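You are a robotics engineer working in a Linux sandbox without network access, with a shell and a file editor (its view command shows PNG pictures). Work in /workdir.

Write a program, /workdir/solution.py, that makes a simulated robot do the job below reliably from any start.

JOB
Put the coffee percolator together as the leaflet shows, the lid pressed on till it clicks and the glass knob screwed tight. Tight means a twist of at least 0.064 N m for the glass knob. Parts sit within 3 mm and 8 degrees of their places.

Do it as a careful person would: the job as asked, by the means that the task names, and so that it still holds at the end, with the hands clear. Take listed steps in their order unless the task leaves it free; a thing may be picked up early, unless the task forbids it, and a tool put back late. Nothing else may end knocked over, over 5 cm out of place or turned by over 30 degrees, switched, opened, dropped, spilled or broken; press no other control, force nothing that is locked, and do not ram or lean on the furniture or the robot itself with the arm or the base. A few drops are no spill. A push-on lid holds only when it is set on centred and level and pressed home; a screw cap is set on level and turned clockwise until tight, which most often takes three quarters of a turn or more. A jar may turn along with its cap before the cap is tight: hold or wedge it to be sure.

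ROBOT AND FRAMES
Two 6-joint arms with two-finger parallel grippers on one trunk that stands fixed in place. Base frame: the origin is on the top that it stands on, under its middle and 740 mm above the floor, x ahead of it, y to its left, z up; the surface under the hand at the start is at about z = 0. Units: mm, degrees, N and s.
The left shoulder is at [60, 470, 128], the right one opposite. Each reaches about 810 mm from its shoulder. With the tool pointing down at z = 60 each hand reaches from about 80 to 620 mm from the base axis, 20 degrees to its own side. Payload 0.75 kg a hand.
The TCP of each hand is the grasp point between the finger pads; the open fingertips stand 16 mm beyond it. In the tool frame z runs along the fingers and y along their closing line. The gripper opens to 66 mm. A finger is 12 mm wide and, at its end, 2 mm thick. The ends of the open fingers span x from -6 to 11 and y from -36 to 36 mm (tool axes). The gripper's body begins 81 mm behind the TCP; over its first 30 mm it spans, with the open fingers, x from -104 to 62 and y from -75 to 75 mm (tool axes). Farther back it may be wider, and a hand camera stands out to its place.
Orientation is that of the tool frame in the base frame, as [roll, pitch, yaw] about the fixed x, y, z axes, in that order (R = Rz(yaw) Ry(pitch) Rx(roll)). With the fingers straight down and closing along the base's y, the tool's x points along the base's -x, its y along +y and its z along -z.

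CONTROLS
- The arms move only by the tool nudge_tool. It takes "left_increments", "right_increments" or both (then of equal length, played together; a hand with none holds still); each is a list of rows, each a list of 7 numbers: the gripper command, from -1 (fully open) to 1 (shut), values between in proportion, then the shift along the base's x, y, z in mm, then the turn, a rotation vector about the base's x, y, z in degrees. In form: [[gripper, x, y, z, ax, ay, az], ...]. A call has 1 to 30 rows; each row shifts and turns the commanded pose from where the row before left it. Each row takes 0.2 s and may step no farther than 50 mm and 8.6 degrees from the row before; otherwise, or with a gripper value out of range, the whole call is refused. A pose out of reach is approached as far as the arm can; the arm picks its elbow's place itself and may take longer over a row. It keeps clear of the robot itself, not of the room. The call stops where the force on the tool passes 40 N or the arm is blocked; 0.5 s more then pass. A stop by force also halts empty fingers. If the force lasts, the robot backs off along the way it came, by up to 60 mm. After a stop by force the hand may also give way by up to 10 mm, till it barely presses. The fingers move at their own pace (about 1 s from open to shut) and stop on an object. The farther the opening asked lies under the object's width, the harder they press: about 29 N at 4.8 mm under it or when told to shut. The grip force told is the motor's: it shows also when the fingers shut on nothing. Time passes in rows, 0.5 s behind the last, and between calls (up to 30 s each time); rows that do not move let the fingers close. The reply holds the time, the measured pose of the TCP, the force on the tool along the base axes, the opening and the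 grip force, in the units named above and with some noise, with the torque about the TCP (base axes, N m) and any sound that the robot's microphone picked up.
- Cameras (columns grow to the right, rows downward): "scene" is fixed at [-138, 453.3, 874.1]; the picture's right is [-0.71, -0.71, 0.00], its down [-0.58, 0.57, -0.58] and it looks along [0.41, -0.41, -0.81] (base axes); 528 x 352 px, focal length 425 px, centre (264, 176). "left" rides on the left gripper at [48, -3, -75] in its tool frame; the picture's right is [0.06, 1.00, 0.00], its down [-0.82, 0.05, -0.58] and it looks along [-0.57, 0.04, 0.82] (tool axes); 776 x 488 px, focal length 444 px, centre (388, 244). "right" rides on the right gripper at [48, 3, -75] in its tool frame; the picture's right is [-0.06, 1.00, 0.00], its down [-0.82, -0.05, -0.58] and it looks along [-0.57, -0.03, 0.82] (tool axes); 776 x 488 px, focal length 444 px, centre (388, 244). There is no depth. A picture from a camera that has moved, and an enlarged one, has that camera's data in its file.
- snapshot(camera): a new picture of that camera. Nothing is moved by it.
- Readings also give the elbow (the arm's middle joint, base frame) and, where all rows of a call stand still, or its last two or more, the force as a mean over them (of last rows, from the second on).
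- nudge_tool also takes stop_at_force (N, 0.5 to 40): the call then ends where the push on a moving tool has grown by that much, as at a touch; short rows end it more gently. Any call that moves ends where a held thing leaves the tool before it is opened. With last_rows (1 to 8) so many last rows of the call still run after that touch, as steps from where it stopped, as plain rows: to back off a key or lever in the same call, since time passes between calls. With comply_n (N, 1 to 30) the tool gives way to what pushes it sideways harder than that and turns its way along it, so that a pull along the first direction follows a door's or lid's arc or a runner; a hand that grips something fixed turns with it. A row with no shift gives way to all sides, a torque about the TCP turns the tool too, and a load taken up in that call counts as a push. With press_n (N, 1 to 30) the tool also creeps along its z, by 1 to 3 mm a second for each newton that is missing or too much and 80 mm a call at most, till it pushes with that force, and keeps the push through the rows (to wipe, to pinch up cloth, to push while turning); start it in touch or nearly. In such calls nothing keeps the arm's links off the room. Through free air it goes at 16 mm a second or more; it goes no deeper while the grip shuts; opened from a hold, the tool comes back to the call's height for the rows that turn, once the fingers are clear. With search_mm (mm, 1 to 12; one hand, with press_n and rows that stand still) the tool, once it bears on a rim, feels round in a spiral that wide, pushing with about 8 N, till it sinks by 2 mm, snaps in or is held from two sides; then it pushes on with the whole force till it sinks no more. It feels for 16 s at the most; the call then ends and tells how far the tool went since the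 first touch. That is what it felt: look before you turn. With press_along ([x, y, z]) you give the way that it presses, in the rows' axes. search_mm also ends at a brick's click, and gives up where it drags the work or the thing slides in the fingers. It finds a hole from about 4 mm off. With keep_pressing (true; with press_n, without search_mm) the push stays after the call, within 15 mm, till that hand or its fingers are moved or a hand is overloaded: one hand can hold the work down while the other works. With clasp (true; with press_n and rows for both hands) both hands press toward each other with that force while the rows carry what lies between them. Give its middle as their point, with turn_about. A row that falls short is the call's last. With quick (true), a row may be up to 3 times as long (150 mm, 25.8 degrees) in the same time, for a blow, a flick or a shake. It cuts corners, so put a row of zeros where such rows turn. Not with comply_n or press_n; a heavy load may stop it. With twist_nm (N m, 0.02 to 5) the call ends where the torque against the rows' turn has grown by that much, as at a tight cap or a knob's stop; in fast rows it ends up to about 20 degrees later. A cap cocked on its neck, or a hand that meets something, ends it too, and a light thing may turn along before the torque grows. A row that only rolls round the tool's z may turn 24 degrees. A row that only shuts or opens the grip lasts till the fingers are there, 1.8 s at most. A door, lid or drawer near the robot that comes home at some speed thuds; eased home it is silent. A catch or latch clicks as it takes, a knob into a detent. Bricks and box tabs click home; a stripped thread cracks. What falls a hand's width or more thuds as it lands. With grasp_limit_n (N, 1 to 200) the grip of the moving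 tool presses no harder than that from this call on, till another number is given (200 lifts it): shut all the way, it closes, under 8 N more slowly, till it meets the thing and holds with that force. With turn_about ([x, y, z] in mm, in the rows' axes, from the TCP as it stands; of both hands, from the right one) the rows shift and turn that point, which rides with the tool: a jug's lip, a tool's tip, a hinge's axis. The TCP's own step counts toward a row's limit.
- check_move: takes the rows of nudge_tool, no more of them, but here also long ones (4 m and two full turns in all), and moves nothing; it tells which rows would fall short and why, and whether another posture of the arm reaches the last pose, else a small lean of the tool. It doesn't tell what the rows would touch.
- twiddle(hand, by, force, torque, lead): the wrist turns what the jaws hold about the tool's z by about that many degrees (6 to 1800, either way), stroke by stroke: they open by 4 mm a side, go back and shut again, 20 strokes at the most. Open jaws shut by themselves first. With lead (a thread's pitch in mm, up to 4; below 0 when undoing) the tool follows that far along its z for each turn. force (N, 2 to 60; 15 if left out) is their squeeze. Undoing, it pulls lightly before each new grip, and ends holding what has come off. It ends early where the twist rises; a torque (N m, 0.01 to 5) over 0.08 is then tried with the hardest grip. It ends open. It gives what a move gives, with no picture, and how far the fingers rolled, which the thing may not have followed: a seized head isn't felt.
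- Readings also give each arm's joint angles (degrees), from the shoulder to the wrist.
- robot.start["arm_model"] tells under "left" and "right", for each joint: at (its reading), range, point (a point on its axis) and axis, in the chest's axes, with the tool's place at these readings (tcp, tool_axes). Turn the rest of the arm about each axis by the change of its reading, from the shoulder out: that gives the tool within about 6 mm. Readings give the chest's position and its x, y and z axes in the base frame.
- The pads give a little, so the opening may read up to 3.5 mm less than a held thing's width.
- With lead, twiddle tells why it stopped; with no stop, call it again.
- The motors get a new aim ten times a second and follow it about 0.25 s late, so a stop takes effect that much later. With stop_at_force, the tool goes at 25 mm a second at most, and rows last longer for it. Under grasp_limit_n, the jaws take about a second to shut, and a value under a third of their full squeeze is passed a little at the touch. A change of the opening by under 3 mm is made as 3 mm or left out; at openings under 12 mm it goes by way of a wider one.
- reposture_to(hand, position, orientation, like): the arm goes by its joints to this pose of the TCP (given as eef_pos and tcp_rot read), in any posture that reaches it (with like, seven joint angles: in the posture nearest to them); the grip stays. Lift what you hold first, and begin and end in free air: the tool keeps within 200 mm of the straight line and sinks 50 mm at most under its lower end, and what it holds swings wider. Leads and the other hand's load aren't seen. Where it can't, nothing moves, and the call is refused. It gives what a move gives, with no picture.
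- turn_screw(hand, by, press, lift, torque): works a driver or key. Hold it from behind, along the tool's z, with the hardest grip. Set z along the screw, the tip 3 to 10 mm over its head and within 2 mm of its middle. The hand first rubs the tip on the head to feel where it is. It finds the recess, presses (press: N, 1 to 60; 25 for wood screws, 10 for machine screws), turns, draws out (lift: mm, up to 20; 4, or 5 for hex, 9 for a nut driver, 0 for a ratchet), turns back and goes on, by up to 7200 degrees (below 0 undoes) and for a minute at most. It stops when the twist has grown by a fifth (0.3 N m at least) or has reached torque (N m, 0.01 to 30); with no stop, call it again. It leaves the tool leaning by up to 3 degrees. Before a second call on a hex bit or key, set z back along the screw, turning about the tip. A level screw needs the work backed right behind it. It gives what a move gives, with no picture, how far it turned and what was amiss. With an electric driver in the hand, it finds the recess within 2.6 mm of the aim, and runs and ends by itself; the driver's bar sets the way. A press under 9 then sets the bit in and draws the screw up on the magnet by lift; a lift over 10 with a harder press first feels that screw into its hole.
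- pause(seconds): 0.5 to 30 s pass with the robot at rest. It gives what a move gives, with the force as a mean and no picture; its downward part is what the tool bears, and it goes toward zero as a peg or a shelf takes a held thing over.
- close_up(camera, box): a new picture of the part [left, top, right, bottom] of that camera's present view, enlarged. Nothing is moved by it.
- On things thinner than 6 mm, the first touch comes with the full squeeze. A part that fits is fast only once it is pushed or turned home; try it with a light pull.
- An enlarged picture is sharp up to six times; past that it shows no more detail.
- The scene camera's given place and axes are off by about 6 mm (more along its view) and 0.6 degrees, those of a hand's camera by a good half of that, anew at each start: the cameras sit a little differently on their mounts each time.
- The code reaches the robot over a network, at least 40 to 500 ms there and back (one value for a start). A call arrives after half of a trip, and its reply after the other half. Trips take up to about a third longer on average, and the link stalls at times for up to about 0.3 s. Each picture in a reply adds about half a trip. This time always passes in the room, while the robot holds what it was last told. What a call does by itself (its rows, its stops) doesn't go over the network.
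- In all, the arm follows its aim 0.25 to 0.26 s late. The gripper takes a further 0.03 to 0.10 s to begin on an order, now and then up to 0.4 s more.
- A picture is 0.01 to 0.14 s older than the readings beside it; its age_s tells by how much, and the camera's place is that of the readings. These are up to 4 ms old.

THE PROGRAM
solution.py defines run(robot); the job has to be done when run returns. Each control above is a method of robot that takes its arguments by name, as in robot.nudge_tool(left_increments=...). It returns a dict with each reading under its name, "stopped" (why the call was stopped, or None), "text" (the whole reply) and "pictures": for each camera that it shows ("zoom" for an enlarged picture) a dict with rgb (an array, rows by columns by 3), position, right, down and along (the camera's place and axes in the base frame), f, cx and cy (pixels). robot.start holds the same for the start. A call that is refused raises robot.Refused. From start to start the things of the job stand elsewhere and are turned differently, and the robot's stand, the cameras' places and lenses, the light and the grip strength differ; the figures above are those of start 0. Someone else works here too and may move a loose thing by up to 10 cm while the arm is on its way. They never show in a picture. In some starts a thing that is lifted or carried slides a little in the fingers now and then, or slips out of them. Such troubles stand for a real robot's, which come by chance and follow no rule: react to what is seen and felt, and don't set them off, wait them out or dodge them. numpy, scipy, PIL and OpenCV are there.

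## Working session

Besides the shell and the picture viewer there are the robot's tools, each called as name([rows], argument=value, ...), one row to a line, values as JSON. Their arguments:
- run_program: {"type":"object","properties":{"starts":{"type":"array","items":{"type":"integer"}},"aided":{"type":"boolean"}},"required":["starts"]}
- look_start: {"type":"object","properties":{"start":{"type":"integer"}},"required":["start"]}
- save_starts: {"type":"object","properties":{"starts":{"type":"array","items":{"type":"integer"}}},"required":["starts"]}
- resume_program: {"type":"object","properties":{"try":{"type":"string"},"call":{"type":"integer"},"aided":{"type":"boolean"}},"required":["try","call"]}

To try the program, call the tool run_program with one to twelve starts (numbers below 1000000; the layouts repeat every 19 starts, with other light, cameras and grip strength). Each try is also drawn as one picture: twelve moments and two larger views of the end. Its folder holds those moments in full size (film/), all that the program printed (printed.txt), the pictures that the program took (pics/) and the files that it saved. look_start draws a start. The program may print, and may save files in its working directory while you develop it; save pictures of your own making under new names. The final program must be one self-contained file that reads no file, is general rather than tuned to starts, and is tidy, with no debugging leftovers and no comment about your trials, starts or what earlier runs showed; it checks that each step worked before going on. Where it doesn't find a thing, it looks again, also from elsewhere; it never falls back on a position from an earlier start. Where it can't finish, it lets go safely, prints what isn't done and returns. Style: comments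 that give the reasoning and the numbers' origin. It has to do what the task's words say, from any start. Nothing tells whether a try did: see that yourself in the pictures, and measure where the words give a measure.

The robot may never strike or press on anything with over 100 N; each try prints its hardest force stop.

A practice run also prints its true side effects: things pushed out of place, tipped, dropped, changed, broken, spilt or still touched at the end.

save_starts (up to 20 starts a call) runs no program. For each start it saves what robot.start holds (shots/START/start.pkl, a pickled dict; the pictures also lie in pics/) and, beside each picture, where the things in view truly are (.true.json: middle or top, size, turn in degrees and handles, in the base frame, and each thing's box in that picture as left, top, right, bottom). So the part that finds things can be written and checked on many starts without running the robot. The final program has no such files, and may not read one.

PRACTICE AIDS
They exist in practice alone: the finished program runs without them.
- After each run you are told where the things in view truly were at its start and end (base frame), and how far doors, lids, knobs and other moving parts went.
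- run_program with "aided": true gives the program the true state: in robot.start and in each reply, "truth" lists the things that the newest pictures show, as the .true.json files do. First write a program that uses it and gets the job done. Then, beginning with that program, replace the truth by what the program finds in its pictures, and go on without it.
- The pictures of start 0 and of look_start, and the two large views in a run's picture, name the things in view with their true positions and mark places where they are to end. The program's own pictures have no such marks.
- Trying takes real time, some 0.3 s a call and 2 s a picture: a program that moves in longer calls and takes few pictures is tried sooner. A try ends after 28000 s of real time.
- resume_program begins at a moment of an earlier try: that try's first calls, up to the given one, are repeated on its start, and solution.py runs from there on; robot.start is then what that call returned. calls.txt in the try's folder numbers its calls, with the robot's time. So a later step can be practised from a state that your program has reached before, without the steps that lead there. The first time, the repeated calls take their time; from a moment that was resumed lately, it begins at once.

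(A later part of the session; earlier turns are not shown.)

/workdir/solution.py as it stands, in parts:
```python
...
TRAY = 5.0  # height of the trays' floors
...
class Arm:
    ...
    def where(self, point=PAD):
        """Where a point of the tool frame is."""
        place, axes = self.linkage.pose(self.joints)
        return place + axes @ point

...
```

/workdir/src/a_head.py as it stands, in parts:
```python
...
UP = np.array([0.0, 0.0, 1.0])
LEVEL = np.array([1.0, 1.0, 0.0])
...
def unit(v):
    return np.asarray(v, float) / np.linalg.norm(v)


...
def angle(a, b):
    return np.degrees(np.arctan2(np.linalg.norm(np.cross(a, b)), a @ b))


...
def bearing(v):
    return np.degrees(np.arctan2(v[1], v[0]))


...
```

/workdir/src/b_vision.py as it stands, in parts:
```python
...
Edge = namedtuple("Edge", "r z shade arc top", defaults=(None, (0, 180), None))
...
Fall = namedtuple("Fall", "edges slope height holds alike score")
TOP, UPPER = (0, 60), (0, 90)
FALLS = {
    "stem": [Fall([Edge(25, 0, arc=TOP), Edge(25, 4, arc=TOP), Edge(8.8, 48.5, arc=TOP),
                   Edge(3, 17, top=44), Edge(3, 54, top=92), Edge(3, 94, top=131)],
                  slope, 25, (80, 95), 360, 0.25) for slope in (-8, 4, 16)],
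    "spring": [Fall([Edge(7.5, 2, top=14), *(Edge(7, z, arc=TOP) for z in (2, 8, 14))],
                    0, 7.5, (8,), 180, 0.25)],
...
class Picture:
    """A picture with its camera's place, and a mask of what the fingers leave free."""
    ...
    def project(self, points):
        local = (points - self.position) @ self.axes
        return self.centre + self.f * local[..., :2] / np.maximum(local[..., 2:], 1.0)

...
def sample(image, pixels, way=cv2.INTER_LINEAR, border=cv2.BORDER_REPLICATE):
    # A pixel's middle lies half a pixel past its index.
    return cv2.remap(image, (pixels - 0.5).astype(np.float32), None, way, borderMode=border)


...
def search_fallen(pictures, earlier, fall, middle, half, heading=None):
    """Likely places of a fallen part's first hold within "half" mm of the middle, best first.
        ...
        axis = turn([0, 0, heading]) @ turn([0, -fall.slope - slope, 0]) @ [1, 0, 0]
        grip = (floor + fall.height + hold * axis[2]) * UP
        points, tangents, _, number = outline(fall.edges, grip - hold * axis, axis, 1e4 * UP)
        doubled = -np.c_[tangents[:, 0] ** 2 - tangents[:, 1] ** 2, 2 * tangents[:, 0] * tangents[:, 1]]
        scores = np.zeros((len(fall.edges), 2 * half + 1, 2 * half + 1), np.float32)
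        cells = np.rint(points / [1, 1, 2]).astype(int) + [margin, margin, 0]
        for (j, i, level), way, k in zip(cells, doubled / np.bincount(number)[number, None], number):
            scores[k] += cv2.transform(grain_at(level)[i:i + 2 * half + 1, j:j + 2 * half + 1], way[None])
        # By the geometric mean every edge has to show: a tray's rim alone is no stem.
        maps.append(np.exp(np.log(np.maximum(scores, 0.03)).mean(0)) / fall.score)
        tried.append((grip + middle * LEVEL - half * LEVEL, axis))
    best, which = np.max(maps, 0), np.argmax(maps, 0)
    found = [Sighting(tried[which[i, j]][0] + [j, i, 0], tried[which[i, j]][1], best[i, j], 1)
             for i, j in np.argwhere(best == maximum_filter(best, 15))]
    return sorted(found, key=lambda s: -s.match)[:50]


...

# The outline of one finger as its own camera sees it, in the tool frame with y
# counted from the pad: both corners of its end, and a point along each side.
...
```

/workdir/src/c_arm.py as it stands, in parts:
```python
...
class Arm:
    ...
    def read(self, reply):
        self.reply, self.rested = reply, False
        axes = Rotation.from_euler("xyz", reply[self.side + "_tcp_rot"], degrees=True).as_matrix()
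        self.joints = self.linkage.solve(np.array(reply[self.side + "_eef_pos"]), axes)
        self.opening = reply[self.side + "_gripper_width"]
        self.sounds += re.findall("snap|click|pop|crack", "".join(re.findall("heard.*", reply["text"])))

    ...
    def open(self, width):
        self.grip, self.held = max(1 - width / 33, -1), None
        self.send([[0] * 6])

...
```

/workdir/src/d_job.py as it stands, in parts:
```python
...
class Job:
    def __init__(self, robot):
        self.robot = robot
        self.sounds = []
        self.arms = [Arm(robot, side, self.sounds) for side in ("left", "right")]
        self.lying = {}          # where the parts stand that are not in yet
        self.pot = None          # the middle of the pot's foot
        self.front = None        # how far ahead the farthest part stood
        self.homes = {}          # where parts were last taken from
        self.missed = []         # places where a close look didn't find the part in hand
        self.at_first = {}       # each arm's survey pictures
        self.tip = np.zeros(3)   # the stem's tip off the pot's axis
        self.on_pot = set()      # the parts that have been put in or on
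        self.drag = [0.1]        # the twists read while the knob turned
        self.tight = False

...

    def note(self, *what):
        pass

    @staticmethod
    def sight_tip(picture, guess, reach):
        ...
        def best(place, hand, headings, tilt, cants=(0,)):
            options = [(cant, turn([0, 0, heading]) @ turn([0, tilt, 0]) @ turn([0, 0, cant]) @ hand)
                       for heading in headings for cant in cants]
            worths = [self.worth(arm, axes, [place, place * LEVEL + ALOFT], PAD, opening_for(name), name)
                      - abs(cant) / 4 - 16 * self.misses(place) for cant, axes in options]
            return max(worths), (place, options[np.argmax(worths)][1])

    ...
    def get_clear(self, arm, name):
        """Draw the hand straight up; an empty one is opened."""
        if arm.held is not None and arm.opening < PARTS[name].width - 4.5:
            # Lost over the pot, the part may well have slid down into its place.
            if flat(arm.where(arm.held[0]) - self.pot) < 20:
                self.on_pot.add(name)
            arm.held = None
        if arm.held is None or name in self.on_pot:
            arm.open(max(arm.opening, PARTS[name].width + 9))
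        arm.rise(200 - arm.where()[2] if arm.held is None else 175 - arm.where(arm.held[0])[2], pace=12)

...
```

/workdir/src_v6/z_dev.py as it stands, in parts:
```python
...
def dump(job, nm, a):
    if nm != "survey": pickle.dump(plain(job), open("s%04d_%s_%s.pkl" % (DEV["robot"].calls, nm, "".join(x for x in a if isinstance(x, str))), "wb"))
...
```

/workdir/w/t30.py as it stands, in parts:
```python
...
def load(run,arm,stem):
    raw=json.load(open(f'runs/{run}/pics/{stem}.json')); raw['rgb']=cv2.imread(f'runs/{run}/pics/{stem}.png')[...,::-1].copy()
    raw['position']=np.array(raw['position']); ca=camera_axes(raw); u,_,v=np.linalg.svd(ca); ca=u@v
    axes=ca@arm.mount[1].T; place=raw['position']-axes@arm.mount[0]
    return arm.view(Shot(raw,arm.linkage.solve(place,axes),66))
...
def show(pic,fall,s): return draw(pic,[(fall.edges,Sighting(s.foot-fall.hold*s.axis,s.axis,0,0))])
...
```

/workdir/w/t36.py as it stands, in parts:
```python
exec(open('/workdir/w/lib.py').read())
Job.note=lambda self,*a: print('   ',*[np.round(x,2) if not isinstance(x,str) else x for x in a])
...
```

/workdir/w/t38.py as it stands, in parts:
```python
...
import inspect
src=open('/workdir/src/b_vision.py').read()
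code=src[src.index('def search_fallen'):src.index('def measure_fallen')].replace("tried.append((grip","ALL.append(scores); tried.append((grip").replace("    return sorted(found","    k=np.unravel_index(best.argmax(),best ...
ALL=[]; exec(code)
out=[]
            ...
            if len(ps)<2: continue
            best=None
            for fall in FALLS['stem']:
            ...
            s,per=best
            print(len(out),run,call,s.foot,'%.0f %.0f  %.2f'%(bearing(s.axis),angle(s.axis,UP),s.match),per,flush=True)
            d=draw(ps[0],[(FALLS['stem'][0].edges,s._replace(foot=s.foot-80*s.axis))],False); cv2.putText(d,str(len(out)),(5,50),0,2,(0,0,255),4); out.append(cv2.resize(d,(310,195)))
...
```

View /workdir/w/a.png

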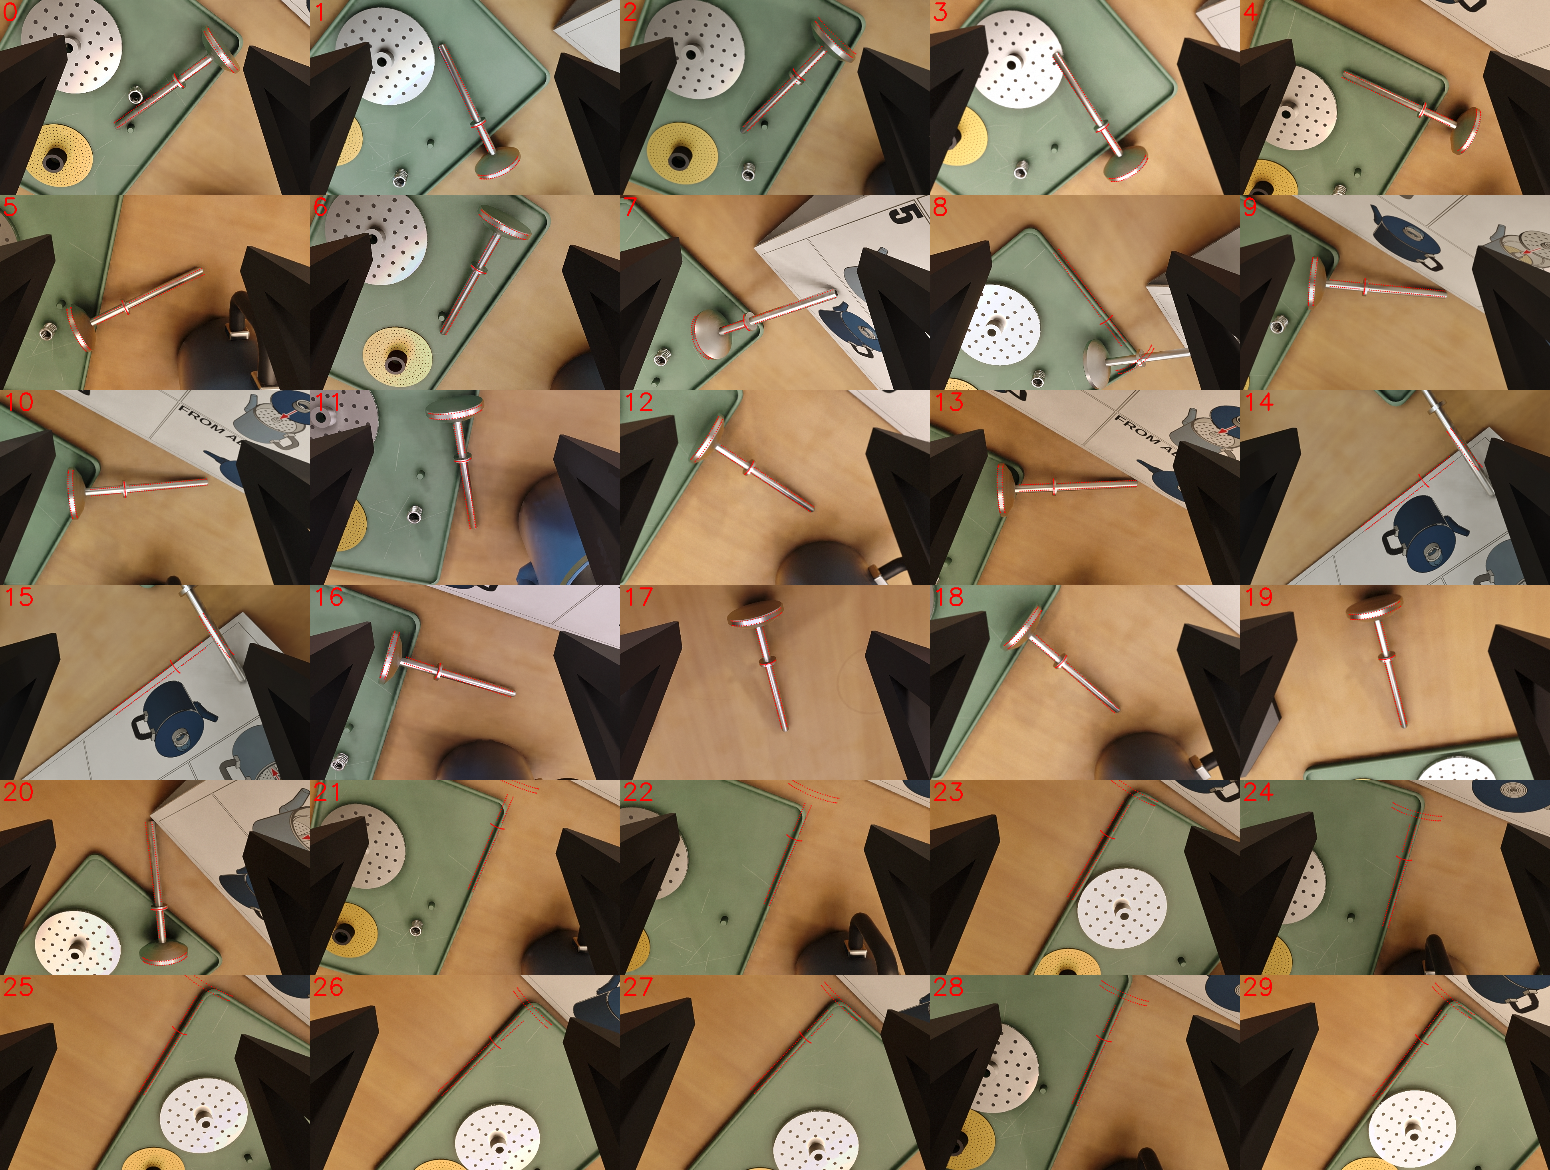

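```bash
cd /workdir; python3 - <<'E'
s=open('w/t38.py').read()
s=s[:s.index("            best=None")]+"            out.append((run,spot,[(p.rgb.astype('u1'),p.position,p.axes,p.f,p.centre,p.free) for p in ps]))\npickle.dump(out,open('w/stems.pkl','wb')); print(len(out))\n"
open('w/t39.py','w').write(s)
E
python3 w/t39.py; cat > w/t40.py <<'E'
exec(open('/workdir/w/lib.py').read())
src=open('/workdir/src/b_vision.py').read()
code=src[src.index('def search_fallen'):src.index('def measure_fallen')].replace("tried.append((grip","ALL.append(scores); tried.append((grip").replace("    return sorted(found","    k=np.unravel_index(best.argmax(),best.shape); global PER; PER=ALL[which[k]][:,k[0],k[1]]; ALL.clear()\n    return sorted(found")
ALL=[]; exec(code)
def mk(t):
    p=Picture(dict(rgb=t[0],f=t[3],cx=t[4][0],cy=t[4][1]),t[1],t[2]); p.free=t[5]; return p
FALSE={8,14,15,*range(21,30)}
E_=eval(sys.argv[1])
for n,(run,spot,ps) in enumerate(pickle.load(open('w/stems.pkl','rb'))):
    ps=[mk(t) for t in ps]; best=None
    for fall in FALLS['stem']:
        if (n==7)!=(fall.slope==16): continue
        fall=fall._replace(edges=E_)
        r=search_fallen(ps,[],fall,spot,20)[0]; s=search_fallen(ps,[],fall,r.foot,8,bearing(r.axis))[0]
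        if best is None or s.match>best[0].match: best=(s,PER)
    s,per=best
    print(n,'FALSE' if n in FALSE else '     ',s.foot,'%.0f %.0f  %.2f'%(bearing(s.axis),angle(s.axis,UP),s.match),per,flush=True)
E
time python3 w/t40.py "[Edge(25, 0, arc=TOP), Edge(25, 4, arc=TOP), Edge(8.8, 47, arc=(40,80)),Edge(8.8, 50, arc=(40,80)), Edge(3, 17, top=44), Edge(3, 54, top=92), Edge(3, 94, top=131)]"
```

```text
30
0       [296.87 198.24  18.87] 164 98  0.68 [ 0.21  0.12 -0.02 -0.05  0.58  0.56  0.58]
1       [365.92 182.94  16.64] 64 96  0.74 [ 0.19  0.22 -0.03 -0.02  0.58  0.57  0.6 ]
2       [234.48 200.13  18.87] 165 98  0.71 [ 0.14  0.27 -0.05 -0.04  0.54  0.54  0.59]
3       [354.34 228.79  19.42] 76 94  0.77 [ 0.18  0.24 -0.02 -0.04  0.64  0.61  0.66]
4       [292.84 143.18  16.64] 94 96  0.79 [ 0.24  0.12  0.07 -0.04  0.59  0.58  0.58]
5       [232.84  45.18  19.11] -51 100  0.70 [ 0.2   0.14 -0.04 -0.01  0.65  0.62  0.5 ]
6       [283.6  211.11  18.87] -171 98  0.71 [ 0.2   0.15 -0.02 -0.03  0.58  0.61  0.61]
7       [428.78 180.06  57.36] -15 70  0.68 [ 0.21  0.15 -0.   -0.03  0.53  0.51  0.5 ]
8 FALSE [392.78 261.06  13.61] 88 100  0.75 [ 0.22  0.25 -0.07 -0.07  0.46  0.59  0.6 ]
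9       [396.82 108.53  13.61] -63 100  0.73 [ 0.18  0.18 -0.01 -0.04  0.59  0.6   0.62]
10       [343.59  99.33  16.11] -57 100  0.77 [ 0.2   0.23 -0.02 -0.01  0.66  0.63  0.58]
11       [184.41  89.6   16.11] -160 100  0.73 [ 0.14  0.19 -0.02 -0.04  0.65  0.66  0.62]
12       [367.71  97.85  13.61] -94 100  0.79 [ 0.27  0.21 -0.02 -0.05  0.59  0.62  0.62]
13       [347.89  40.45  16.11] -63 100  0.74 [ 0.25  0.14 -0.   -0.04  0.6   0.63  0.64]
14 FALSE [445.98  65.71  19.42] -92 94  0.87 [ 0.43  0.41 -0.06 -0.06  0.52  0.53  0.53]
15 FALSE [446.98  65.71  16.64] -92 96  0.86 [ 0.44  0.39 -0.05 -0.05  0.5   0.53  0.53]
16       [280.86  34.33  18.87] -92 98  0.73 [ 0.21  0.22 -0.04 -0.01  0.57  0.59  0.5 ]
17       [289.   443.    11.11] -88 100  0.78 [ 0.22  0.19 -0.02 -0.05  0.66  0.63  0.66]
18       [355.96 101.65  13.61] -104 100  0.78 [ 0.22  0.25 -0.02 -0.02  0.6   0.61  0.6 ]
19       [289.   448.    11.11] -89 100  0.80 [ 0.23  0.22 -0.02 -0.07  0.65  0.64  0.66]
20       [350.81 228.48  19.11] 51 100  0.72 [ 0.17  0.21 -0.01 -0.01  0.62  0.56  0.53]
21 FALSE [276.81 101.48  13.87] -177 98  0.68 [ 0.29  0.2  -0.06 -0.07  0.18  0.63  0.67]
22 FALSE [274.81  55.48  11.11] 180 100  0.68 [ 0.25  0.2  -0.08 -0.07  0.23  0.63  0.65]
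23 FALSE [288.81 194.48  11.11] -177 100  0.78 [ 0.22  0.25 -0.09 -0.09  0.51  0.64  0.65]
24 FALSE [289.81  20.48  13.87] -174 98  0.70 [ 0.19  0.18 -0.06 -0.06  0.5   0.57  0.6 ]
25 FALSE [291.81 207.48  11.11] -174 100  0.81 [ 0.28  0.26 -0.08 -0.09  0.5   0.63  0.68]
26 FALSE [328.81 218.48  11.11] 176 100  0.70 [ 0.17  0.18 -0.08 -0.08  0.46  0.59  0.64]
27 FALSE [328.81 234.48  11.11] 178 100  0.77 [ 0.21  0.27 -0.09 -0.09  0.49  0.59  0.66]
28 FALSE [312.81  51.48  11.11] -179 100  0.72 [ 0.17  0.19 -0.07 -0.07  0.49  0.61  0.65]
29 FALSE [327.81 181.48  11.11] 178 100  0.75 [ 0.26  0.17 -0.09 -0.09  0.49  0.64  0.65]
real	3m37.113s
user	2m20.035s
sys	0m43.153s
```

```bash
cd /workdir; cat > w/t41.py <<'E'
exec(open('/workdir/w/t40.py').read().split("E_=")[0])
def gleam(picture, grip, axis):
    aside = unit(np.cross(axis, picture.position - grip))
    points = grip + np.arange(-60, 50, 3)[:, None, None] * axis + np.arange(-7, 7.1, 0.5)[:, None] * aside
    white = sample(picture.rgb, picture.project(points)).min(2)
    return np.median(white[:, 8:-8].max(1) - white[:, [0, -1]].max(1))
E_=[Edge(25, 0, arc=TOP), Edge(25, 4, arc=TOP), Edge(3, 17, top=44), Edge(3, 54, top=92), Edge(3, 94, top=131)]
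for n,(run,spot,ps) in enumerate(pickle.load(open('w/stems.pkl','rb'))):
    ps=[mk(t) for t in ps]; best=None
    for fall in FALLS['stem']:
        if (n==7)!=(fall.slope==16): continue
        fall=fall._replace(edges=E_,score=.385)
        r=search_fallen(ps,[],fall,spot,20)[0]; s=search_fallen(ps,[],fall,r.foot,8,bearing(r.axis))[0]
        if best is None or s.match>best[0].match: best=(s,PER)
    s,per=best
    print(n,'FALSE' if n in FALSE else '     ',s.foot,'%.0f %.0f  %.2f'%(bearing(s.axis),angle(s.axis,UP),s.match),np.array([gleam(p,s.foot,s.axis) for p in ps]),flush=True)
E
time python3 w/t41.py
```

```text
0       [296.87 198.24  18.87] 164 98  0.89 [125.69 136.28 170.63]
1       [365.92 182.94  16.64] 64 96  1.00 [100.49  87.64 105.01]
2       [234.48 200.13  18.87] 165 98  0.94 [123.91 133.31 160.96]
3       [354.34 228.79  19.42] 76 94  1.05 [103.39 104.88 123.77]
4       [292.84 145.18  19.42] 95 94  0.93 [ 81.02 114.69  37.63]
5       [232.84  45.18  19.11] -51 100  0.92 [166.07 122.57 150.96]
6       [283.6  211.11  18.87] -171 98  0.94 [103.34  97.56 132.67]
7       [428.78 180.06  57.36] -15 70  0.88 [111.36  70.53 174.87]
8 FALSE [392.78 261.06  13.61] 88 100  1.01 [14.56 17.44 18.  ]
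9       [396.82 108.53  13.61] -63 100  0.97 [136.78 152.11 189.1 ]
10       [343.59  99.33  16.11] -57 100  1.06 [148.42 132.79 168.57]
11       [184.41  89.6   16.11] -160 100  0.97 [166.63 171.04 200.13]
12       [367.71  97.85  13.61] -94 100  1.10 [119.68 129.06 189.77]
13       [347.89  40.45  16.11] -63 100  0.99 [142.9  140.66 185.33]
14 FALSE [445.98  65.71  19.42] -92 94  1.25 [3.44 3.45]
15 FALSE [446.98  65.71  16.64] -92 96  1.23 [5.04 5.03]
16       [280.86  34.33  18.87] -92 98  0.98 [161.85 150.98 192.53]
17       [289.   443.    11.11] -88 100  1.06 [157.1  168.47 183.48]
18       [355.96 101.65  13.61] -104 100  1.07 [131.41 156.39 191.62]
19       [289.   448.    11.11] -89 100  1.11 [142.38 155.25 176.79]
20       [350.81 228.48  19.11] 51 100  0.95 [80.88 78.7  80.63]
21 FALSE [276.81 101.48  13.87] -177 98  0.87 [11.47  4.73 13.11]
22 FALSE [274.81  55.48  11.11] 180 100  0.88 [14.35  3.79 16.17]
23 FALSE [288.81 194.48  11.11] -177 100  1.06 [ -9.71  -7.59 -12.55]
24 FALSE [289.81  20.48  13.87] -174 98  0.93 [14.58 10.99 -1.63]
25 FALSE [291.81 207.48  11.11] -174 100  1.14 [-19.04 -11.31   1.32]
26 FALSE [328.81 218.48  11.11] 176 100  0.92 [-2.12 -8.72 10.55]
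27 FALSE [328.81 234.48  11.11] 178 100  1.05 [-3.13 -4.67  9.86]
28 FALSE [312.81  51.48  11.11] -179 100  0.95 [14.31  9.1  25.  ]
29 FALSE [327.81 181.48  11.11] 178 100  1.02 [-11.26  -9.64   9.68]
real	3m14.066s
user	2m13.658s
sys	0m41.205s
```

```bash
cd /workdir; cp -r src src_v7; python3 - <<'E'
p='src/b_vision.py'; s=open(p).read()
s=s.replace('''    "stem": [Fall([Edge(25, 0, arc=TOP), Edge(25, 4, arc=TOP), Edge(8.8, 48.5, arc=TOP),
                   Edge(3, 17, top=44), Edge(3, 54, top=92), Edge(3, 94, top=131)],
                  slope, 25, (80, 95), 360, 0.25) for slope in (-8, 4, 16)],''','''    "stem": [Fall([Edge(25, 0, arc=TOP), Edge(25, 4, arc=TOP),
                   Edge(3, 17, top=44), Edge(3, 54, top=92), Edge(3, 94, top=131)],
                  slope, 25, (80, 95), 360, 0.385) for slope in (-8, 4, 16)],''')
s=s.replace("# By the geometric mean every edge has to show: a tray's rim alone is no stem.","# By the geometric mean every edge has to show.")
old=s[s.index("def measure_fallen"):s.index("# The outline of one finger")]
new='''def gleam(picture, lying):
    """By how many grey levels a lying stem's tube is whiter than what shows 7 mm to either side."""
    aside = np.arange(-7, 7.1, 0.5)[:, None] * unit(np.cross(lying.axis, picture.position - lying.foot))
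    points = lying.foot + np.arange(-60, 50, 3)[:, None, None] * lying.axis + aside
    white = sample(picture.rgb, picture.project(points)).min(2)
    return np.median(white[:, 8:-8].max(1) - white[:, [0, -1]].max(1))


def measure_fallen(pictures, name, spot):
    """The way of lying that suits enlarged pictures of a spot best, and the sighting for it; or None."""
    found = []
    for fall in FALLS[name] if len(pictures) > 1 else []:
        rough = search_fallen(pictures, [], fall, spot, 20)[0]
        lying = search_fallen(pictures, [], fall, rough.foot, 8, bearing(rough.axis))[0]
        # A tray's rim scores up to 0.75 as a spring or knob.  It has the very outline of a stem,
        # but a gleam under 25, where bright metal has over 75.
        if lying.match > 0.78 and (name != "stem" or np.median([gleam(p, lying) for p in pictures]) > 45):
            found.append((fall, lying))
    return max(found, key=lambda pair: pair[1].match, default=None)


'''
s=s.replace(old,new)
open(p,'w').write(s)
p='src/d_job.py'; s=open(p).read()
s=s.replace('''            arm.held = None
        if arm.held is None or name in self.on_pot:''','''            arm.held = None
        if arm.held is None and arm.grip > 0:
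            self.homes[name] = arm.where() * LEVEL + TRAY * UP
        if arm.held is None or name in self.on_pot:''')
s=s.replace("self.homes = {}          # where parts were last taken from","self.homes = {}          # where parts were last taken, left or lost")
open(p,'w').write(s)
p='src/a_head.py'; s=open(p).read()
s='''"""Put the percolator together in the leaflet's order: stem, spring, basket, filter, spreader, lid, knob.

The arms' readings are millimetres and degrees off, more than the parts allow.  So each arm
first surveys its half of the table and calibrates its linkage on what it sees.  From then
on a part and its place are measured with the camera of the hand that holds it, where the
errors that remain cancel.  The lid is pressed till it is heard to click, and the knob turned
till the twist has risen well past 0.064 N m.  Each step is checked from above; what has
been moved, has slipped or has fallen over is looked for and taken anew.

Units are mm, degrees and N; places are in the base frame unless said otherwise.
"""

'''+s
open(p,'w').write(s)
E
cat > w/mk.sh <<'E'
#!/bin/bash
cd /workdir
if [ "$1" = final ]; then cat src/[a-y]_*.py | python3 -c "
import sys,re
s=sys.stdin.read().replace('    def note(self, *what):\n        pass\n\n','')
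sys.stdout.write(re.sub(r'(?m)^ *(self|Job)\.note\(.*\n','',s))" > solution.py; else cat src/[a-z]_*.py > solution.py; fi
python3 -m py_compile solution.py && wc -l solution.py; rm -rf __pycache__
E
w/mk.sh final; grep -n "note" solution.py; awk 'length>110{print FILENAME":"NR": "length}' solution.py; python3 -m pyflakes solution.py 2>&1 | head; sed -n 60,72p solution.py
```

```text
1495 solution.py
solution.py:304: 112
solution.py:650: 111
solution.py:651: 114
solution.py:724: 116
solution.py:766: 111
solution.py:777: 116
solution.py:916: 111
solution.py:927: 118
solution.py:1023: 113
solution.py:1042: 114
solution.py:1294: 111
solution.py:1348: 112
solution.py:1363: 112
python3.13: No module named pyflakes


def bearing(v):
    return np.degrees(np.arctan2(v[1], v[0]))


def wrap(degrees):
    return (degrees + 180) % 360 - 180


# ---------------------------------------------------------------------------
# The parts.  All are turned shapes, so each is a list of circles and cylinder
# outlines about its axis: radii and heights over its foot in mm, measured in
```

run_program(starts=[51,52,53,54,55,56,57,58,59,60,61,62])

```text
start 51: the program ran to its end; ended at 810 s after 426 calls; force stops 0; side effects: none; picture: runs/036_start51/film.png
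truly, at the start (base frame, mm): percolator pot middle [230.0, 22.0, 68.0], turned 26.0 degrees; pump stem middle [330.0, 190.0, 73.0], turned -90.0 degrees; coil spring middle [208.0, 198.0, 13.0], turned -76.0 degrees; coffee basket middle [160.0, -223.0, 26.0], turned 93.0 degrees; mesh filter middle [170.0, 272.0, 13.0], turned -90.0 degrees; water spreader middle [280.0, 278.0, 15.0], turned -90.0 degrees; percolator lid middle [306.0, -226.0, 21.0], turned -103.0 degrees; glass knob middle [283.0, -335.0, 18.0], turned -166.0 degrees; pump tray middle [245.0, 240.0, 7.0], turned -90.0 degrees; percolator leaflet middle [531.0, 76.0, 133.0], turned -86.0 degrees; basket tray middle [245.0, -213.0, 6.0], turned -103.0 degrees
truly, at the end (base frame, mm): percolator pot middle [228.0, 24.0, 68.0], turned 21.0 degrees; pump stem middle [222.0, 22.0, 72.0], turned -119.0 degrees; coffee basket middle [221.0, 22.0, 93.0], turned 3.0 degrees; water spreader middle [222.0, 22.0, 119.0], turned -79.0 degrees; percolator lid middle [221.0, 22.0, 143.0], turned -81.0 degrees; glass knob middle [221.0, 22.0, 169.0], turned -44.0 degrees; basket tray middle [245.0, -213.0, 6.0], turned -103.0 degrees; pump tray middle [245.0, 240.0, 7.0], turned -90.0 degrees
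The percolator is put together, the lid clicked home and the knob tight.

start 52: the program ran to its end; ended at 773 s after 457 calls; force stops 0; side effects: none; picture: runs/036_start52/film.png
truly, at the start (base frame, mm): percolator pot middle [210.0, -47.0, 68.0], turned -23.0 degrees; pump stem middle [283.0, 167.0, 73.0], turned -74.0 degrees; coil spring middle [119.0, 125.0, 13.0], turned -75.0 degrees; coffee basket middle [122.0, -238.0, 26.0], turned -90.0 degrees; mesh filter middle [92.0, 212.0, 13.0], turned 14.0 degrees; water spreader middle [211.0, 238.0, 15.0], turned -74.0 degrees; percolator lid middle [274.0, -252.0, 21.0], turned -10.0 degrees; percolator leaflet middle [466.0, -40.0, 133.0], turned -87.0 degrees; pump tray middle [188.0, 192.0, 7.0], turned -74.0 degrees; basket tray middle [195.0, -270.0, 6.0], turned -90.0 degrees
truly, at the end (base frame, mm): percolator pot middle [205.0, -45.0, 68.0], turned -34.0 degrees; pump stem middle [198.0, -43.0, 72.0], turned -114.0 degrees; coffee basket middle [198.0, -42.0, 93.0], turned -18.0 degrees; water spreader middle [199.0, -42.0, 119.0], turned 3.0 degrees; percolator lid middle [199.0, -42.0, 144.0], turned 3.0 degrees; glass knob middle [199.0, -42.0, 170.0], turned -4.0 degrees; basket tray middle [195.0, -270.0, 6.0], turned -90.0 degrees; pump tray middle [188.0, 192.0, 7.0], turned -74.0 degrees; percolator leaflet middle [466.0, -40.0, 133.0], turned -87.0 degrees
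The percolator is put together, the lid clicked home and the knob tight.

start 53: the program ran to its end; ended at 957 s after 512 calls; force stops 0; side effects: none; picture: runs/036_start53/film.png
truly, at the start (base frame, mm): percolator pot middle [281.0, -35.0, 68.0], turned -119.0 degrees; pump stem middle [381.0, 167.0, 73.0], turned -87.0 degrees; coil spring middle [193.0, 176.0, 13.0], turned 15.0 degrees; coffee basket middle [238.0, -237.0, 26.0], turned -91.0 degrees; mesh filter middle [218.0, 241.0, 13.0], turned -87.0 degrees; water spreader middle [327.0, 253.0, 15.0], turned -87.0 degrees; percolator lid middle [372.0, -271.0, 21.0], turned -91.0 degrees; glass knob middle [378.0, -382.0, 18.0], turned -156.0 degrees; pump tray middle [294.0, 213.0, 7.0], turned -87.0 degrees; percolator leaflet middle [562.0, -78.0, 133.0], turned -89.0 degrees; basket tray middle [310.0, -270.0, 6.0], turned -91.0 degrees
truly, at the end (base frame, mm): percolator pot middle [283.0, -36.0, 68.0], turned -118.0 degrees; pump stem middle [286.0, -31.0, 72.0], turned -109.0 degrees; coffee basket middle [285.0, -30.0, 93.0], turned 5.0 degrees; water spreader middle [286.0, -31.0, 119.0], turned 144.0 degrees; percolator lid middle [286.0, -30.0, 143.0], turned -58.0 degrees; glass knob middle [286.0, -30.0, 169.0], turned -115.0 degrees; pump tray middle [294.0, 213.0, 7.0], turned -87.0 degrees; basket tray middle [310.0, -270.0, 6.0], turned -91.0 degrees
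With the basket: the basket is not where it was.
The percolator is put together, the lid clicked home and the knob tight.

start 54: the program ran to its end; ended at 753 s after 435 calls; force stops 0; side effects: none; picture: runs/036_start54/film.png
truly, at the start (base frame, mm): percolator pot middle [227.0, 14.0, 68.0], turned -151.0 degrees; pump stem middle [326.0, 198.0, 73.0], turned -98.0 degrees; coil spring middle [158.0, 203.0, 13.0], turned -102.0 degrees; coffee basket middle [141.0, -232.0, 26.0], turned 32.0 degrees; mesh filter middle [178.0, 301.0, 13.0], turned -98.0 degrees; water spreader middle [288.0, 292.0, 15.0], turned -98.0 degrees; percolator lid middle [276.0, -214.0, 21.0], turned -91.0 degrees; glass knob middle [199.0, -339.0, 16.0], turned 34.0 degrees; pump tray middle [248.0, 259.0, 7.0], turned -98.0 degrees; basket tray middle [214.0, -213.0, 6.0], turned -91.0 degrees; percolator leaflet middle [535.0, 42.0, 133.0], turned -84.0 degrees
truly, at the end (base frame, mm): percolator pot middle [225.0, 18.0, 68.0], turned -157.0 degrees; pump stem middle [231.0, 21.0, 72.0], turned -128.0 degrees; coffee basket middle [231.0, 21.0, 93.0], turned -66.0 degrees; water spreader middle [231.0, 21.0, 119.0], turned -90.0 degrees; percolator lid middle [231.0, 21.0, 143.0], turned 164.0 degrees; glass knob middle [231.0, 21.0, 169.0], turned 55.0 degrees; basket tray middle [214.0, -213.0, 6.0], turned -91.0 degrees; pump tray middle [248.0, 259.0, 7.0], turned -98.0 degrees
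The percolator is put together, the lid clicked home and the knob tight.

start 55: the program ran to its end; ended at 995 s after 523 calls; force stops 0; side effects: none; picture: runs/036_start55/film.png
truly, at the start (base frame, mm): percolator pot middle [255.0, 7.0, 68.0], turned -55.0 degrees; pump stem middle [333.0, 214.0, 73.0], turned -98.0 degrees; coil spring middle [159.0, 247.0, 13.0], turned -35.0 degrees; coffee basket middle [189.0, -199.0, 26.0], turned -90.0 degrees; mesh filter middle [187.0, 318.0, 13.0], turned -98.0 degrees; water spreader middle [296.0, 308.0, 15.0], turned -98.0 degrees; percolator lid middle [324.0, -233.0, 21.0], turned -90.0 degrees; percolator leaflet middle [529.0, -25.0, 133.0], turned -86.0 degrees; pump tray middle [256.0, 276.0, 7.0], turned -98.0 degrees; basket tray middle [262.0, -232.0, 6.0], turned -90.0 degrees
truly, at the end (base frame, mm): percolator pot middle [255.0, 10.0, 68.0], turned -56.0 degrees; pump stem middle [251.0, 14.0, 72.0], turned -127.0 degrees; coffee basket middle [251.0, 15.0, 93.0], turned 167.0 degrees; mesh filter middle [251.0, 15.0, 83.0], turned 2.0 degrees; water spreader middle [251.0, 15.0, 119.0], turned 145.0 degrees; percolator lid middle [251.0, 15.0, 143.0], turned -65.0 degrees; glass knob middle [251.0, 15.0, 169.0], turned -122.0 degrees; pump tray middle [256.0, 276.0, 7.0], turned -98.0 degrees; basket tray middle [262.0, -232.0, 6.0], turned -90.0 degrees
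With the spring: the spring is not where it was.
With the spreader: the left arm was stopped: stopped in row 10 (left hand): the held thing left the tool; the commanded pose is now the measured one.
The percolator is put together, the lid clicked home and the knob tight.

start 56: the program ran to its end; ended at 811 s after 445 calls; force stops 0; side effects: none; picture: runs/036_start56/film.png
truly, at the start (base frame, mm): percolator pot middle [266.0, -58.0, 68.0], turned -20.0 degrees; pump stem middle [387.0, 179.0, 73.0], turned -96.0 degrees; coffee basket middle [198.0, -263.0, 26.0], turned 19.0 degrees; mesh filter middle [236.0, 254.0, 13.0], turned 69.0 degrees; water spreader middle [347.0, 272.0, 15.0], turned -96.0 degrees; percolator lid middle [353.0, -265.0, 21.0], turned 73.0 degrees; glass knob middle [329.0, -381.0, 18.0], turned -171.0 degrees; pump tray middle [308.0, 238.0, 7.0], turned -96.0 degrees; percolator leaflet middle [578.0, -59.0, 133.0], turned -91.0 degrees; basket tray middle [278.0, -267.0, 6.0], turned -93.0 degrees
truly, at the end (base frame, mm): percolator pot middle [265.0, -56.0, 68.0], turned -25.0 degrees; pump stem middle [259.0, -53.0, 72.0], turned -134.0 degrees; coffee basket middle [259.0, -53.0, 93.0], turned -83.0 degrees; water spreader middle [259.0, -54.0, 119.0], turned 99.0 degrees; percolator lid middle [259.0, -53.0, 143.0], turned 96.0 degrees; glass knob middle [259.0, -53.0, 169.0], turned 17.0 degrees; basket tray middle [278.0, -267.0, 6.0], turned -93.0 degrees; pump tray middle [308.0, 238.0, 7.0], turned -96.0 degrees
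The percolator is put together, the lid clicked home and the knob tight.

start 57: the program ran to its end; ended at 963 s after 494 calls; force stops 0; side effects: none; picture: runs/036_start57/film.png
truly, at the start (base frame, mm): percolator pot middle [200.0, 15.0, 68.0], turned -92.0 degrees; pump stem middle [349.0, 201.0, 73.0], turned -91.0 degrees; coil spring middle [294.0, 213.0, 13.0], turned 109.0 degrees; coffee basket middle [169.0, -176.0, 26.0], turned -34.0 degrees; mesh filter middle [184.0, 244.0, 13.0], turned -84.0 degrees; water spreader middle [300.0, 289.0, 15.0], turned -91.0 degrees; percolator lid middle [307.0, -220.0, 21.0], turned -90.0 degrees; glass knob middle [174.0, -338.0, 16.0], turned -144.0 degrees; pump tray middle [264.0, 252.0, 7.0], turned -91.0 degrees; basket tray middle [245.0, -220.0, 6.0], turned -90.0 degrees; percolator leaflet middle [531.0, 12.0, 133.0], turned -94.0 degrees
truly, at the end (base frame, mm): percolator pot middle [196.0, 20.0, 68.0], turned -100.0 degrees; pump stem middle [197.0, 26.0, 72.0], turned -131.0 degrees; coffee basket middle [197.0, 26.0, 93.0], turned -165.0 degrees; water spreader middle [197.0, 26.0, 119.0], turned 137.0 degrees; percolator lid middle [197.0, 27.0, 143.0], turned 170.0 degrees; glass knob middle [197.0, 27.0, 169.0], turned -149.0 degrees; pump tray middle [265.0, 252.0, 7.0], turned -91.0 degrees; basket tray middle [245.0, -220.0, 6.0], turned -90.0 degrees
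With the basket: the basket is not where it was.
The percolator is put together, the lid clicked home and the knob tight.

start 58: the program ran to its end; ended at 853 s after 487 calls; force stops 0; side effects: none; picture: runs/036_start58/film.png
truly, at the start (base frame, mm): percolator pot middle [229.0, -33.0, 68.0], turned -33.0 degrees; pump stem middle [339.0, 175.0, 73.0], turned -85.0 degrees; coil spring middle [162.0, 127.0, 13.0], turned -2.0 degrees; coffee basket middle [172.0, -238.0, 26.0], turned -90.0 degrees; mesh filter middle [156.0, 250.0, 13.0], turned -158.0 degrees; water spreader middle [281.0, 258.0, 15.0], turned -85.0 degrees; percolator lid middle [319.0, -235.0, 21.0], turned 47.0 degrees; glass knob middle [180.0, -389.0, 16.0], turned -99.0 degrees; percolator leaflet middle [523.0, -54.0, 133.0], turned -92.0 degrees; pump tray middle [250.0, 217.0, 7.0], turned -85.0 degrees; basket tray middle [245.0, -270.0, 6.0], turned -90.0 degrees
truly, at the end (base frame, mm): percolator pot middle [223.0, -29.0, 68.0], turned -44.0 degrees; pump stem middle [219.0, -24.0, 72.0], turned -120.0 degrees; coffee basket middle [219.0, -24.0, 93.0], turned 160.0 degrees; water spreader middle [218.0, -25.0, 119.0], turned 117.0 degrees; percolator lid middle [218.0, -25.0, 143.0], turned 63.0 degrees; glass knob middle [218.0, -25.0, 169.0], turned -92.0 degrees; basket tray middle [245.0, -270.0, 6.0], turned -90.0 degrees; pump tray middle [250.0, 217.0, 7.0], turned -85.0 degrees
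With the spring: the spring is not where it was.
The percolator is put together, the lid clicked home and the knob tight.

start 59: the program ran to its end; ended at 781 s after 473 calls; force stops 0; side effects: none; picture: runs/036_start59/film.png
truly, at the start (base frame, mm): percolator pot middle [274.0, -51.0, 68.0], turned 32.0 degrees; pump stem middle [393.0, 167.0, 73.0], turned -95.0 degrees; coil spring middle [250.0, 171.0, 13.0], turned -47.0 degrees; coffee basket middle [187.0, -266.0, 26.0], turned -82.0 degrees; mesh filter middle [240.0, 262.0, 13.0], turned -95.0 degrees; water spreader middle [350.0, 259.0, 15.0], turned -95.0 degrees; percolator lid middle [325.0, -278.0, 21.0], turned -82.0 degrees; glass knob middle [220.0, -345.0, 21.0], turned -148.0 degrees; pump tray middle [312.0, 224.0, 7.0], turned -95.0 degrees; percolator leaflet middle [577.0, -54.0, 133.0], turned -87.0 degrees; basket tray middle [264.0, -287.0, 6.0], turned -82.0 degrees
truly, at the end (base frame, mm): percolator pot middle [274.0, -50.0, 68.0], turned 31.0 degrees; pump stem middle [269.0, -54.0, 72.0], turned -128.0 degrees; coffee basket middle [269.0, -54.0, 93.0], turned -174.0 degrees; water spreader middle [269.0, -54.0, 119.0], turned 109.0 degrees; percolator lid middle [268.0, -53.0, 143.0], turned 169.0 degrees; glass knob middle [268.0, -53.0, 169.0], turned -115.0 degrees; basket tray middle [264.0, -287.0, 6.0], turned -82.0 degrees; pump tray middle [312.0, 224.0, 7.0], turned -95.0 degrees
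The percolator is put together, the lid clicked home and the knob tight.

start 60: the program ran to its end; ended at 873 s after 445 calls; force stops 0; side effects: none; picture: runs/036_start60/film.png
truly, at the start (base frame, mm): percolator pot middle [189.0, 12.0, 68.0], turned 23.0 degrees; pump stem middle [278.0, 207.0, 73.0], turned -90.0 degrees; coil spring middle [132.0, 195.0, 13.0], turned 25.0 degrees; coffee basket middle [98.0, -175.0, 26.0], turned -94.0 degrees; mesh filter middle [115.0, 267.0, 13.0], turned 171.0 degrees; water spreader middle [228.0, 295.0, 15.0], turned -90.0 degrees; percolator lid middle [228.0, -180.0, 21.0], turned -80.0 degrees; percolator leaflet middle [465.0, 143.0, 133.0], turned -87.0 degrees; basket tray middle [169.0, -212.0, 6.0], turned -94.0 degrees; pump tray middle [193.0, 257.0, 7.0], turned -90.0 degrees
truly, at the end (base frame, mm): percolator pot middle [185.0, 15.0, 68.0], turned 14.0 degrees; coffee basket middle [180.0, 13.0, 93.0], turned -53.0 degrees; water spreader middle [180.0, 13.0, 119.0], turned 112.0 degrees; percolator lid middle [179.0, 14.0, 143.0], turned -74.0 degrees; glass knob middle [179.0, 14.0, 169.0], turned 134.0 degrees; basket tray middle [169.0, -212.0, 6.0], turned -94.0 degrees; pump tray middle [193.0, 257.0, 7.0], turned -90.0 degrees; percolator leaflet middle [465.0, 143.0, 133.0], turned -87.0 degrees
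The percolator is put together, the lid clicked home and the knob tight.

start 61: the program ran to its end; ended at 806 s after 474 calls; force stops 0; side effects: none; picture: runs/036_start61/film.png
truly, at the start (base frame, mm): percolator pot middle [302.0, -22.0, 68.0], turned -19.0 degrees; pump stem middle [381.0, 212.0, 73.0], turned -92.0 degrees; coil spring middle [248.0, 219.0, 13.0], turned 0.0 degrees; coffee basket middle [206.0, -208.0, 26.0], turned 98.0 degrees; mesh filter middle [224.0, 299.0, 13.0], turned -92.0 degrees; water spreader middle [334.0, 302.0, 15.0], turned -92.0 degrees; percolator lid middle [337.0, -198.0, 21.0], turned 103.0 degrees; glass knob middle [233.0, -336.0, 18.0], turned 25.0 degrees; pump tray middle [297.0, 265.0, 7.0], turned -92.0 degrees; basket tray middle [294.0, -224.0, 6.0], turned -88.0 degrees; percolator leaflet middle [572.0, 0.0, 133.0], turned -92.0 degrees
truly, at the end (base frame, mm): percolator pot middle [300.0, -19.0, 68.0], turned -26.0 degrees; coffee basket middle [294.0, -17.0, 93.0], turned 16.0 degrees; water spreader middle [294.0, -17.0, 119.0], turned 104.0 degrees; percolator lid middle [294.0, -16.0, 143.0], turned 84.0 degrees; glass knob middle [294.0, -16.0, 169.0], turned 24.0 degrees; basket tray middle [294.0, -224.0, 6.0], turned -88.0 degrees; pump tray middle [297.0, 265.0, 7.0], turned -92.0 degrees
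The percolator is put together, the lid clicked home and the knob tight.

start 62: the program ran to its end; ended at 858 s after 445 calls; force stops 0; side effects: none; picture: runs/036_start62/film.png
truly, at the start (base frame, mm): percolator pot middle [178.0, -54.0, 68.0], turned 21.0 degrees; pump stem middle [283.0, 142.0, 73.0], turned -88.0 degrees; coil spring middle [161.0, 141.0, 13.0], turned 87.0 degrees; coffee basket middle [129.0, -236.0, 26.0], turned -92.0 degrees; mesh filter middle [121.0, 219.0, 13.0], turned -88.0 degrees; water spreader middle [231.0, 229.0, 15.0], turned -88.0 degrees; percolator lid middle [277.0, -253.0, 21.0], turned -72.0 degrees; glass knob middle [120.0, -327.0, 21.0], turned -75.0 degrees; percolator leaflet middle [475.0, 57.0, 133.0], turned -93.0 degrees; basket tray middle [201.0, -271.0, 6.0], turned -92.0 degrees; pump tray middle [197.0, 189.0, 7.0], turned -88.0 degrees
truly, at the end (base frame, mm): percolator pot middle [178.0, -54.0, 68.0], turned 20.0 degrees; pump stem middle [172.0, -57.0, 72.0], turned 99.0 degrees; coil spring middle [172.0, -57.0, 64.0], turned 58.0 degrees; coffee basket middle [172.0, -56.0, 93.0], turned -10.0 degrees; water spreader middle [172.0, -57.0, 119.0], turned 130.0 degrees; percolator lid middle [172.0, -57.0, 143.0], turned -44.0 degrees; glass knob middle [172.0, -57.0, 169.0], turned -87.0 degrees; basket tray middle [201.0, -271.0, 6.0], turned -92.0 degrees; pump tray middle [197.0, 189.0, 7.0], turned -88.0 degrees; percolator leaflet middle [475.0, 57.0, 133.0], turned -93.0 degrees
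The percolator is put together, the lid clicked home and the knob tight.
```

```bash
cd /workdir; cp solution.py w/final_036.py; ls runs/036_start52 runs/036_start52/film; tail -5 runs/036_start52/calls.txt; grep -l "leant on" runs/036*/*.txt
```

```text
runs/036_start52:
calls.txt
film
film.png
pics
printed.txt
solution.py

runs/036_start52/film:
00_0s.png
01_29s.png
02_51s.png
03_106s.png
04_136s.png
05_197s.png
06_258s.png
07_326s.png
08_403s.png
09_533s.png
10_657s.png
11_773s.png
453 765.0 s nudge_tool
454 766.2 s pause
455 766.3 s close_up
456 766.6 s close_up
457 772.6 s nudge_tool
```

View /workdir/runs/036_start52/film.png

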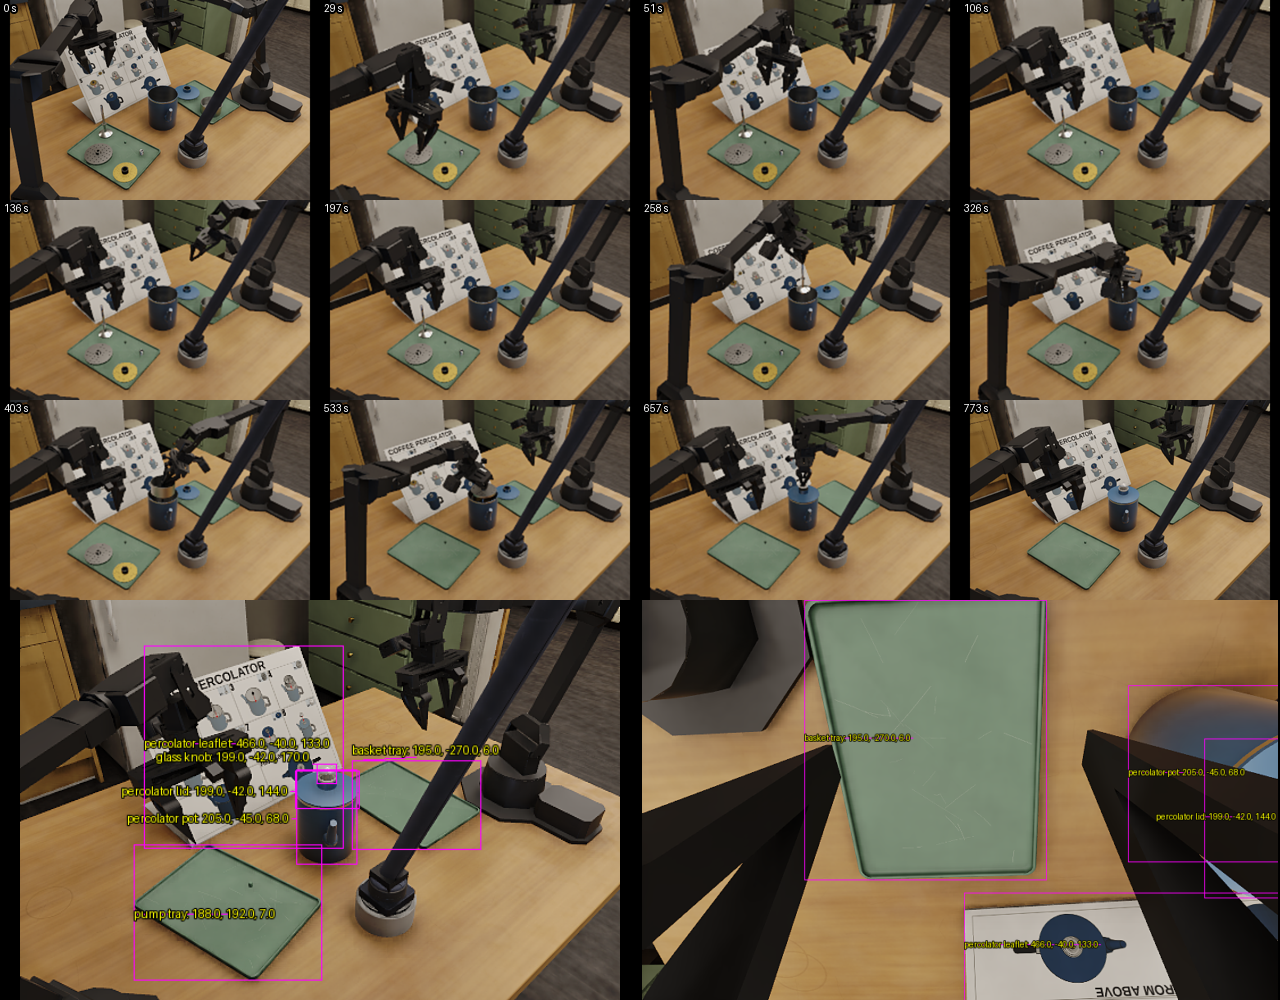

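```bash
cd /workdir; cat > solution.py <<'E'
def run(robot):
    r = robot.snapshot(camera="scene")
    for t in r.get("truth", []):
        print(t)
E
```

```text
(no output)
```

resume_program(try="036_start52", call=457, aided=true)

```text
start 52: the program ran to its end; ended at 773 s after 1 calls; force stops 0; side effects: none; picture: runs/037_start52/film.png
truly, at the start (base frame, mm): percolator pot middle [210.0, -47.0, 68.0], turned -23.0 degrees; pump stem middle [283.0, 167.0, 73.0], turned -74.0 degrees; coil spring middle [119.0, 125.0, 13.0], turned -75.0 degrees; coffee basket middle [122.0, -238.0, 26.0], turned -90.0 degrees; mesh filter middle [92.0, 212.0, 13.0], turned 14.0 degrees; water spreader middle [211.0, 238.0, 15.0], turned -74.0 degrees; percolator lid middle [274.0, -252.0, 21.0], turned -10.0 degrees; percolator leaflet middle [466.0, -40.0, 133.0], turned -87.0 degrees; pump tray middle [188.0, 192.0, 7.0], turned -74.0 degrees; basket tray middle [195.0, -270.0, 6.0], turned -90.0 degrees
truly, at the end (base frame, mm): percolator pot middle [205.0, -45.0, 68.0], turned -34.0 degrees; pump stem middle [198.0, -43.0, 72.0], turned -114.0 degrees; percolator lid middle [199.0, -42.0, 144.0], turned 3.0 degrees; glass knob middle [199.0, -42.0, 170.0], turned -4.0 degrees; basket tray middle [195.0, -270.0, 6.0], turned -90.0 degrees; pump tray middle [188.0, 192.0, 7.0], turned -74.0 degrees; percolator leaflet middle [466.0, -40.0, 133.0], turned -87.0 degrees
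{'name': 'percolator pot', 'centre': [205.0, -45.0, 68.0], 'size': [201.0, 112.0, 135.0], 'yaw': -34.0, 'tilt': 0, 'foot_top_z': [0.0, 135.0]}
{'name': 'pump stem', 'centre': [198.0, -43.0, 72.0], 'size': [50.0, 50.0, 135.0], 'yaw': -114.0, 'tilt': 0, 'foot_top_z': [4.0, 139.0]}
{'name': 'percolator lid', 'centre': [199.0, -42.0, 144.0], 'size': [116.0, 116.0, 32.0], 'yaw': 3.0, 'tilt': 1, 'foot_top_z': [127.0, 161.0]}
{'name': 'glass knob', 'centre': [199.0, -42.0, 170.0], 'size': [36.0, 36.0, 32.0], 'yaw': -4.0, 'tilt': 1, 'foot_top_z': [153.0, 186.0]}
{'name': 'basket tray', 'centre': [195.0, -270.0, 6.0], 'size': [190.0, 270.0, 11.0], 'yaw': -90.0, 'tilt': 0, 'foot_top_z': [0.0, 11.0]}
{'name': 'pump tray', 'centre': [188.0, 192.0, 7.0], 'size': [190.0, 270.0, 14.0], 'yaw': -74.0, 'tilt': 0, 'foot_top_z': [0.0, 14.0]}
{'name': 'percolator leaflet', 'centre': [466.0, -40.0, 133.0], 'size': [420.0, 193.0, 265.0], 'yaw': -87.0, 'tilt': 0, 'foot_top_z': [0.0, 265.0]}
```

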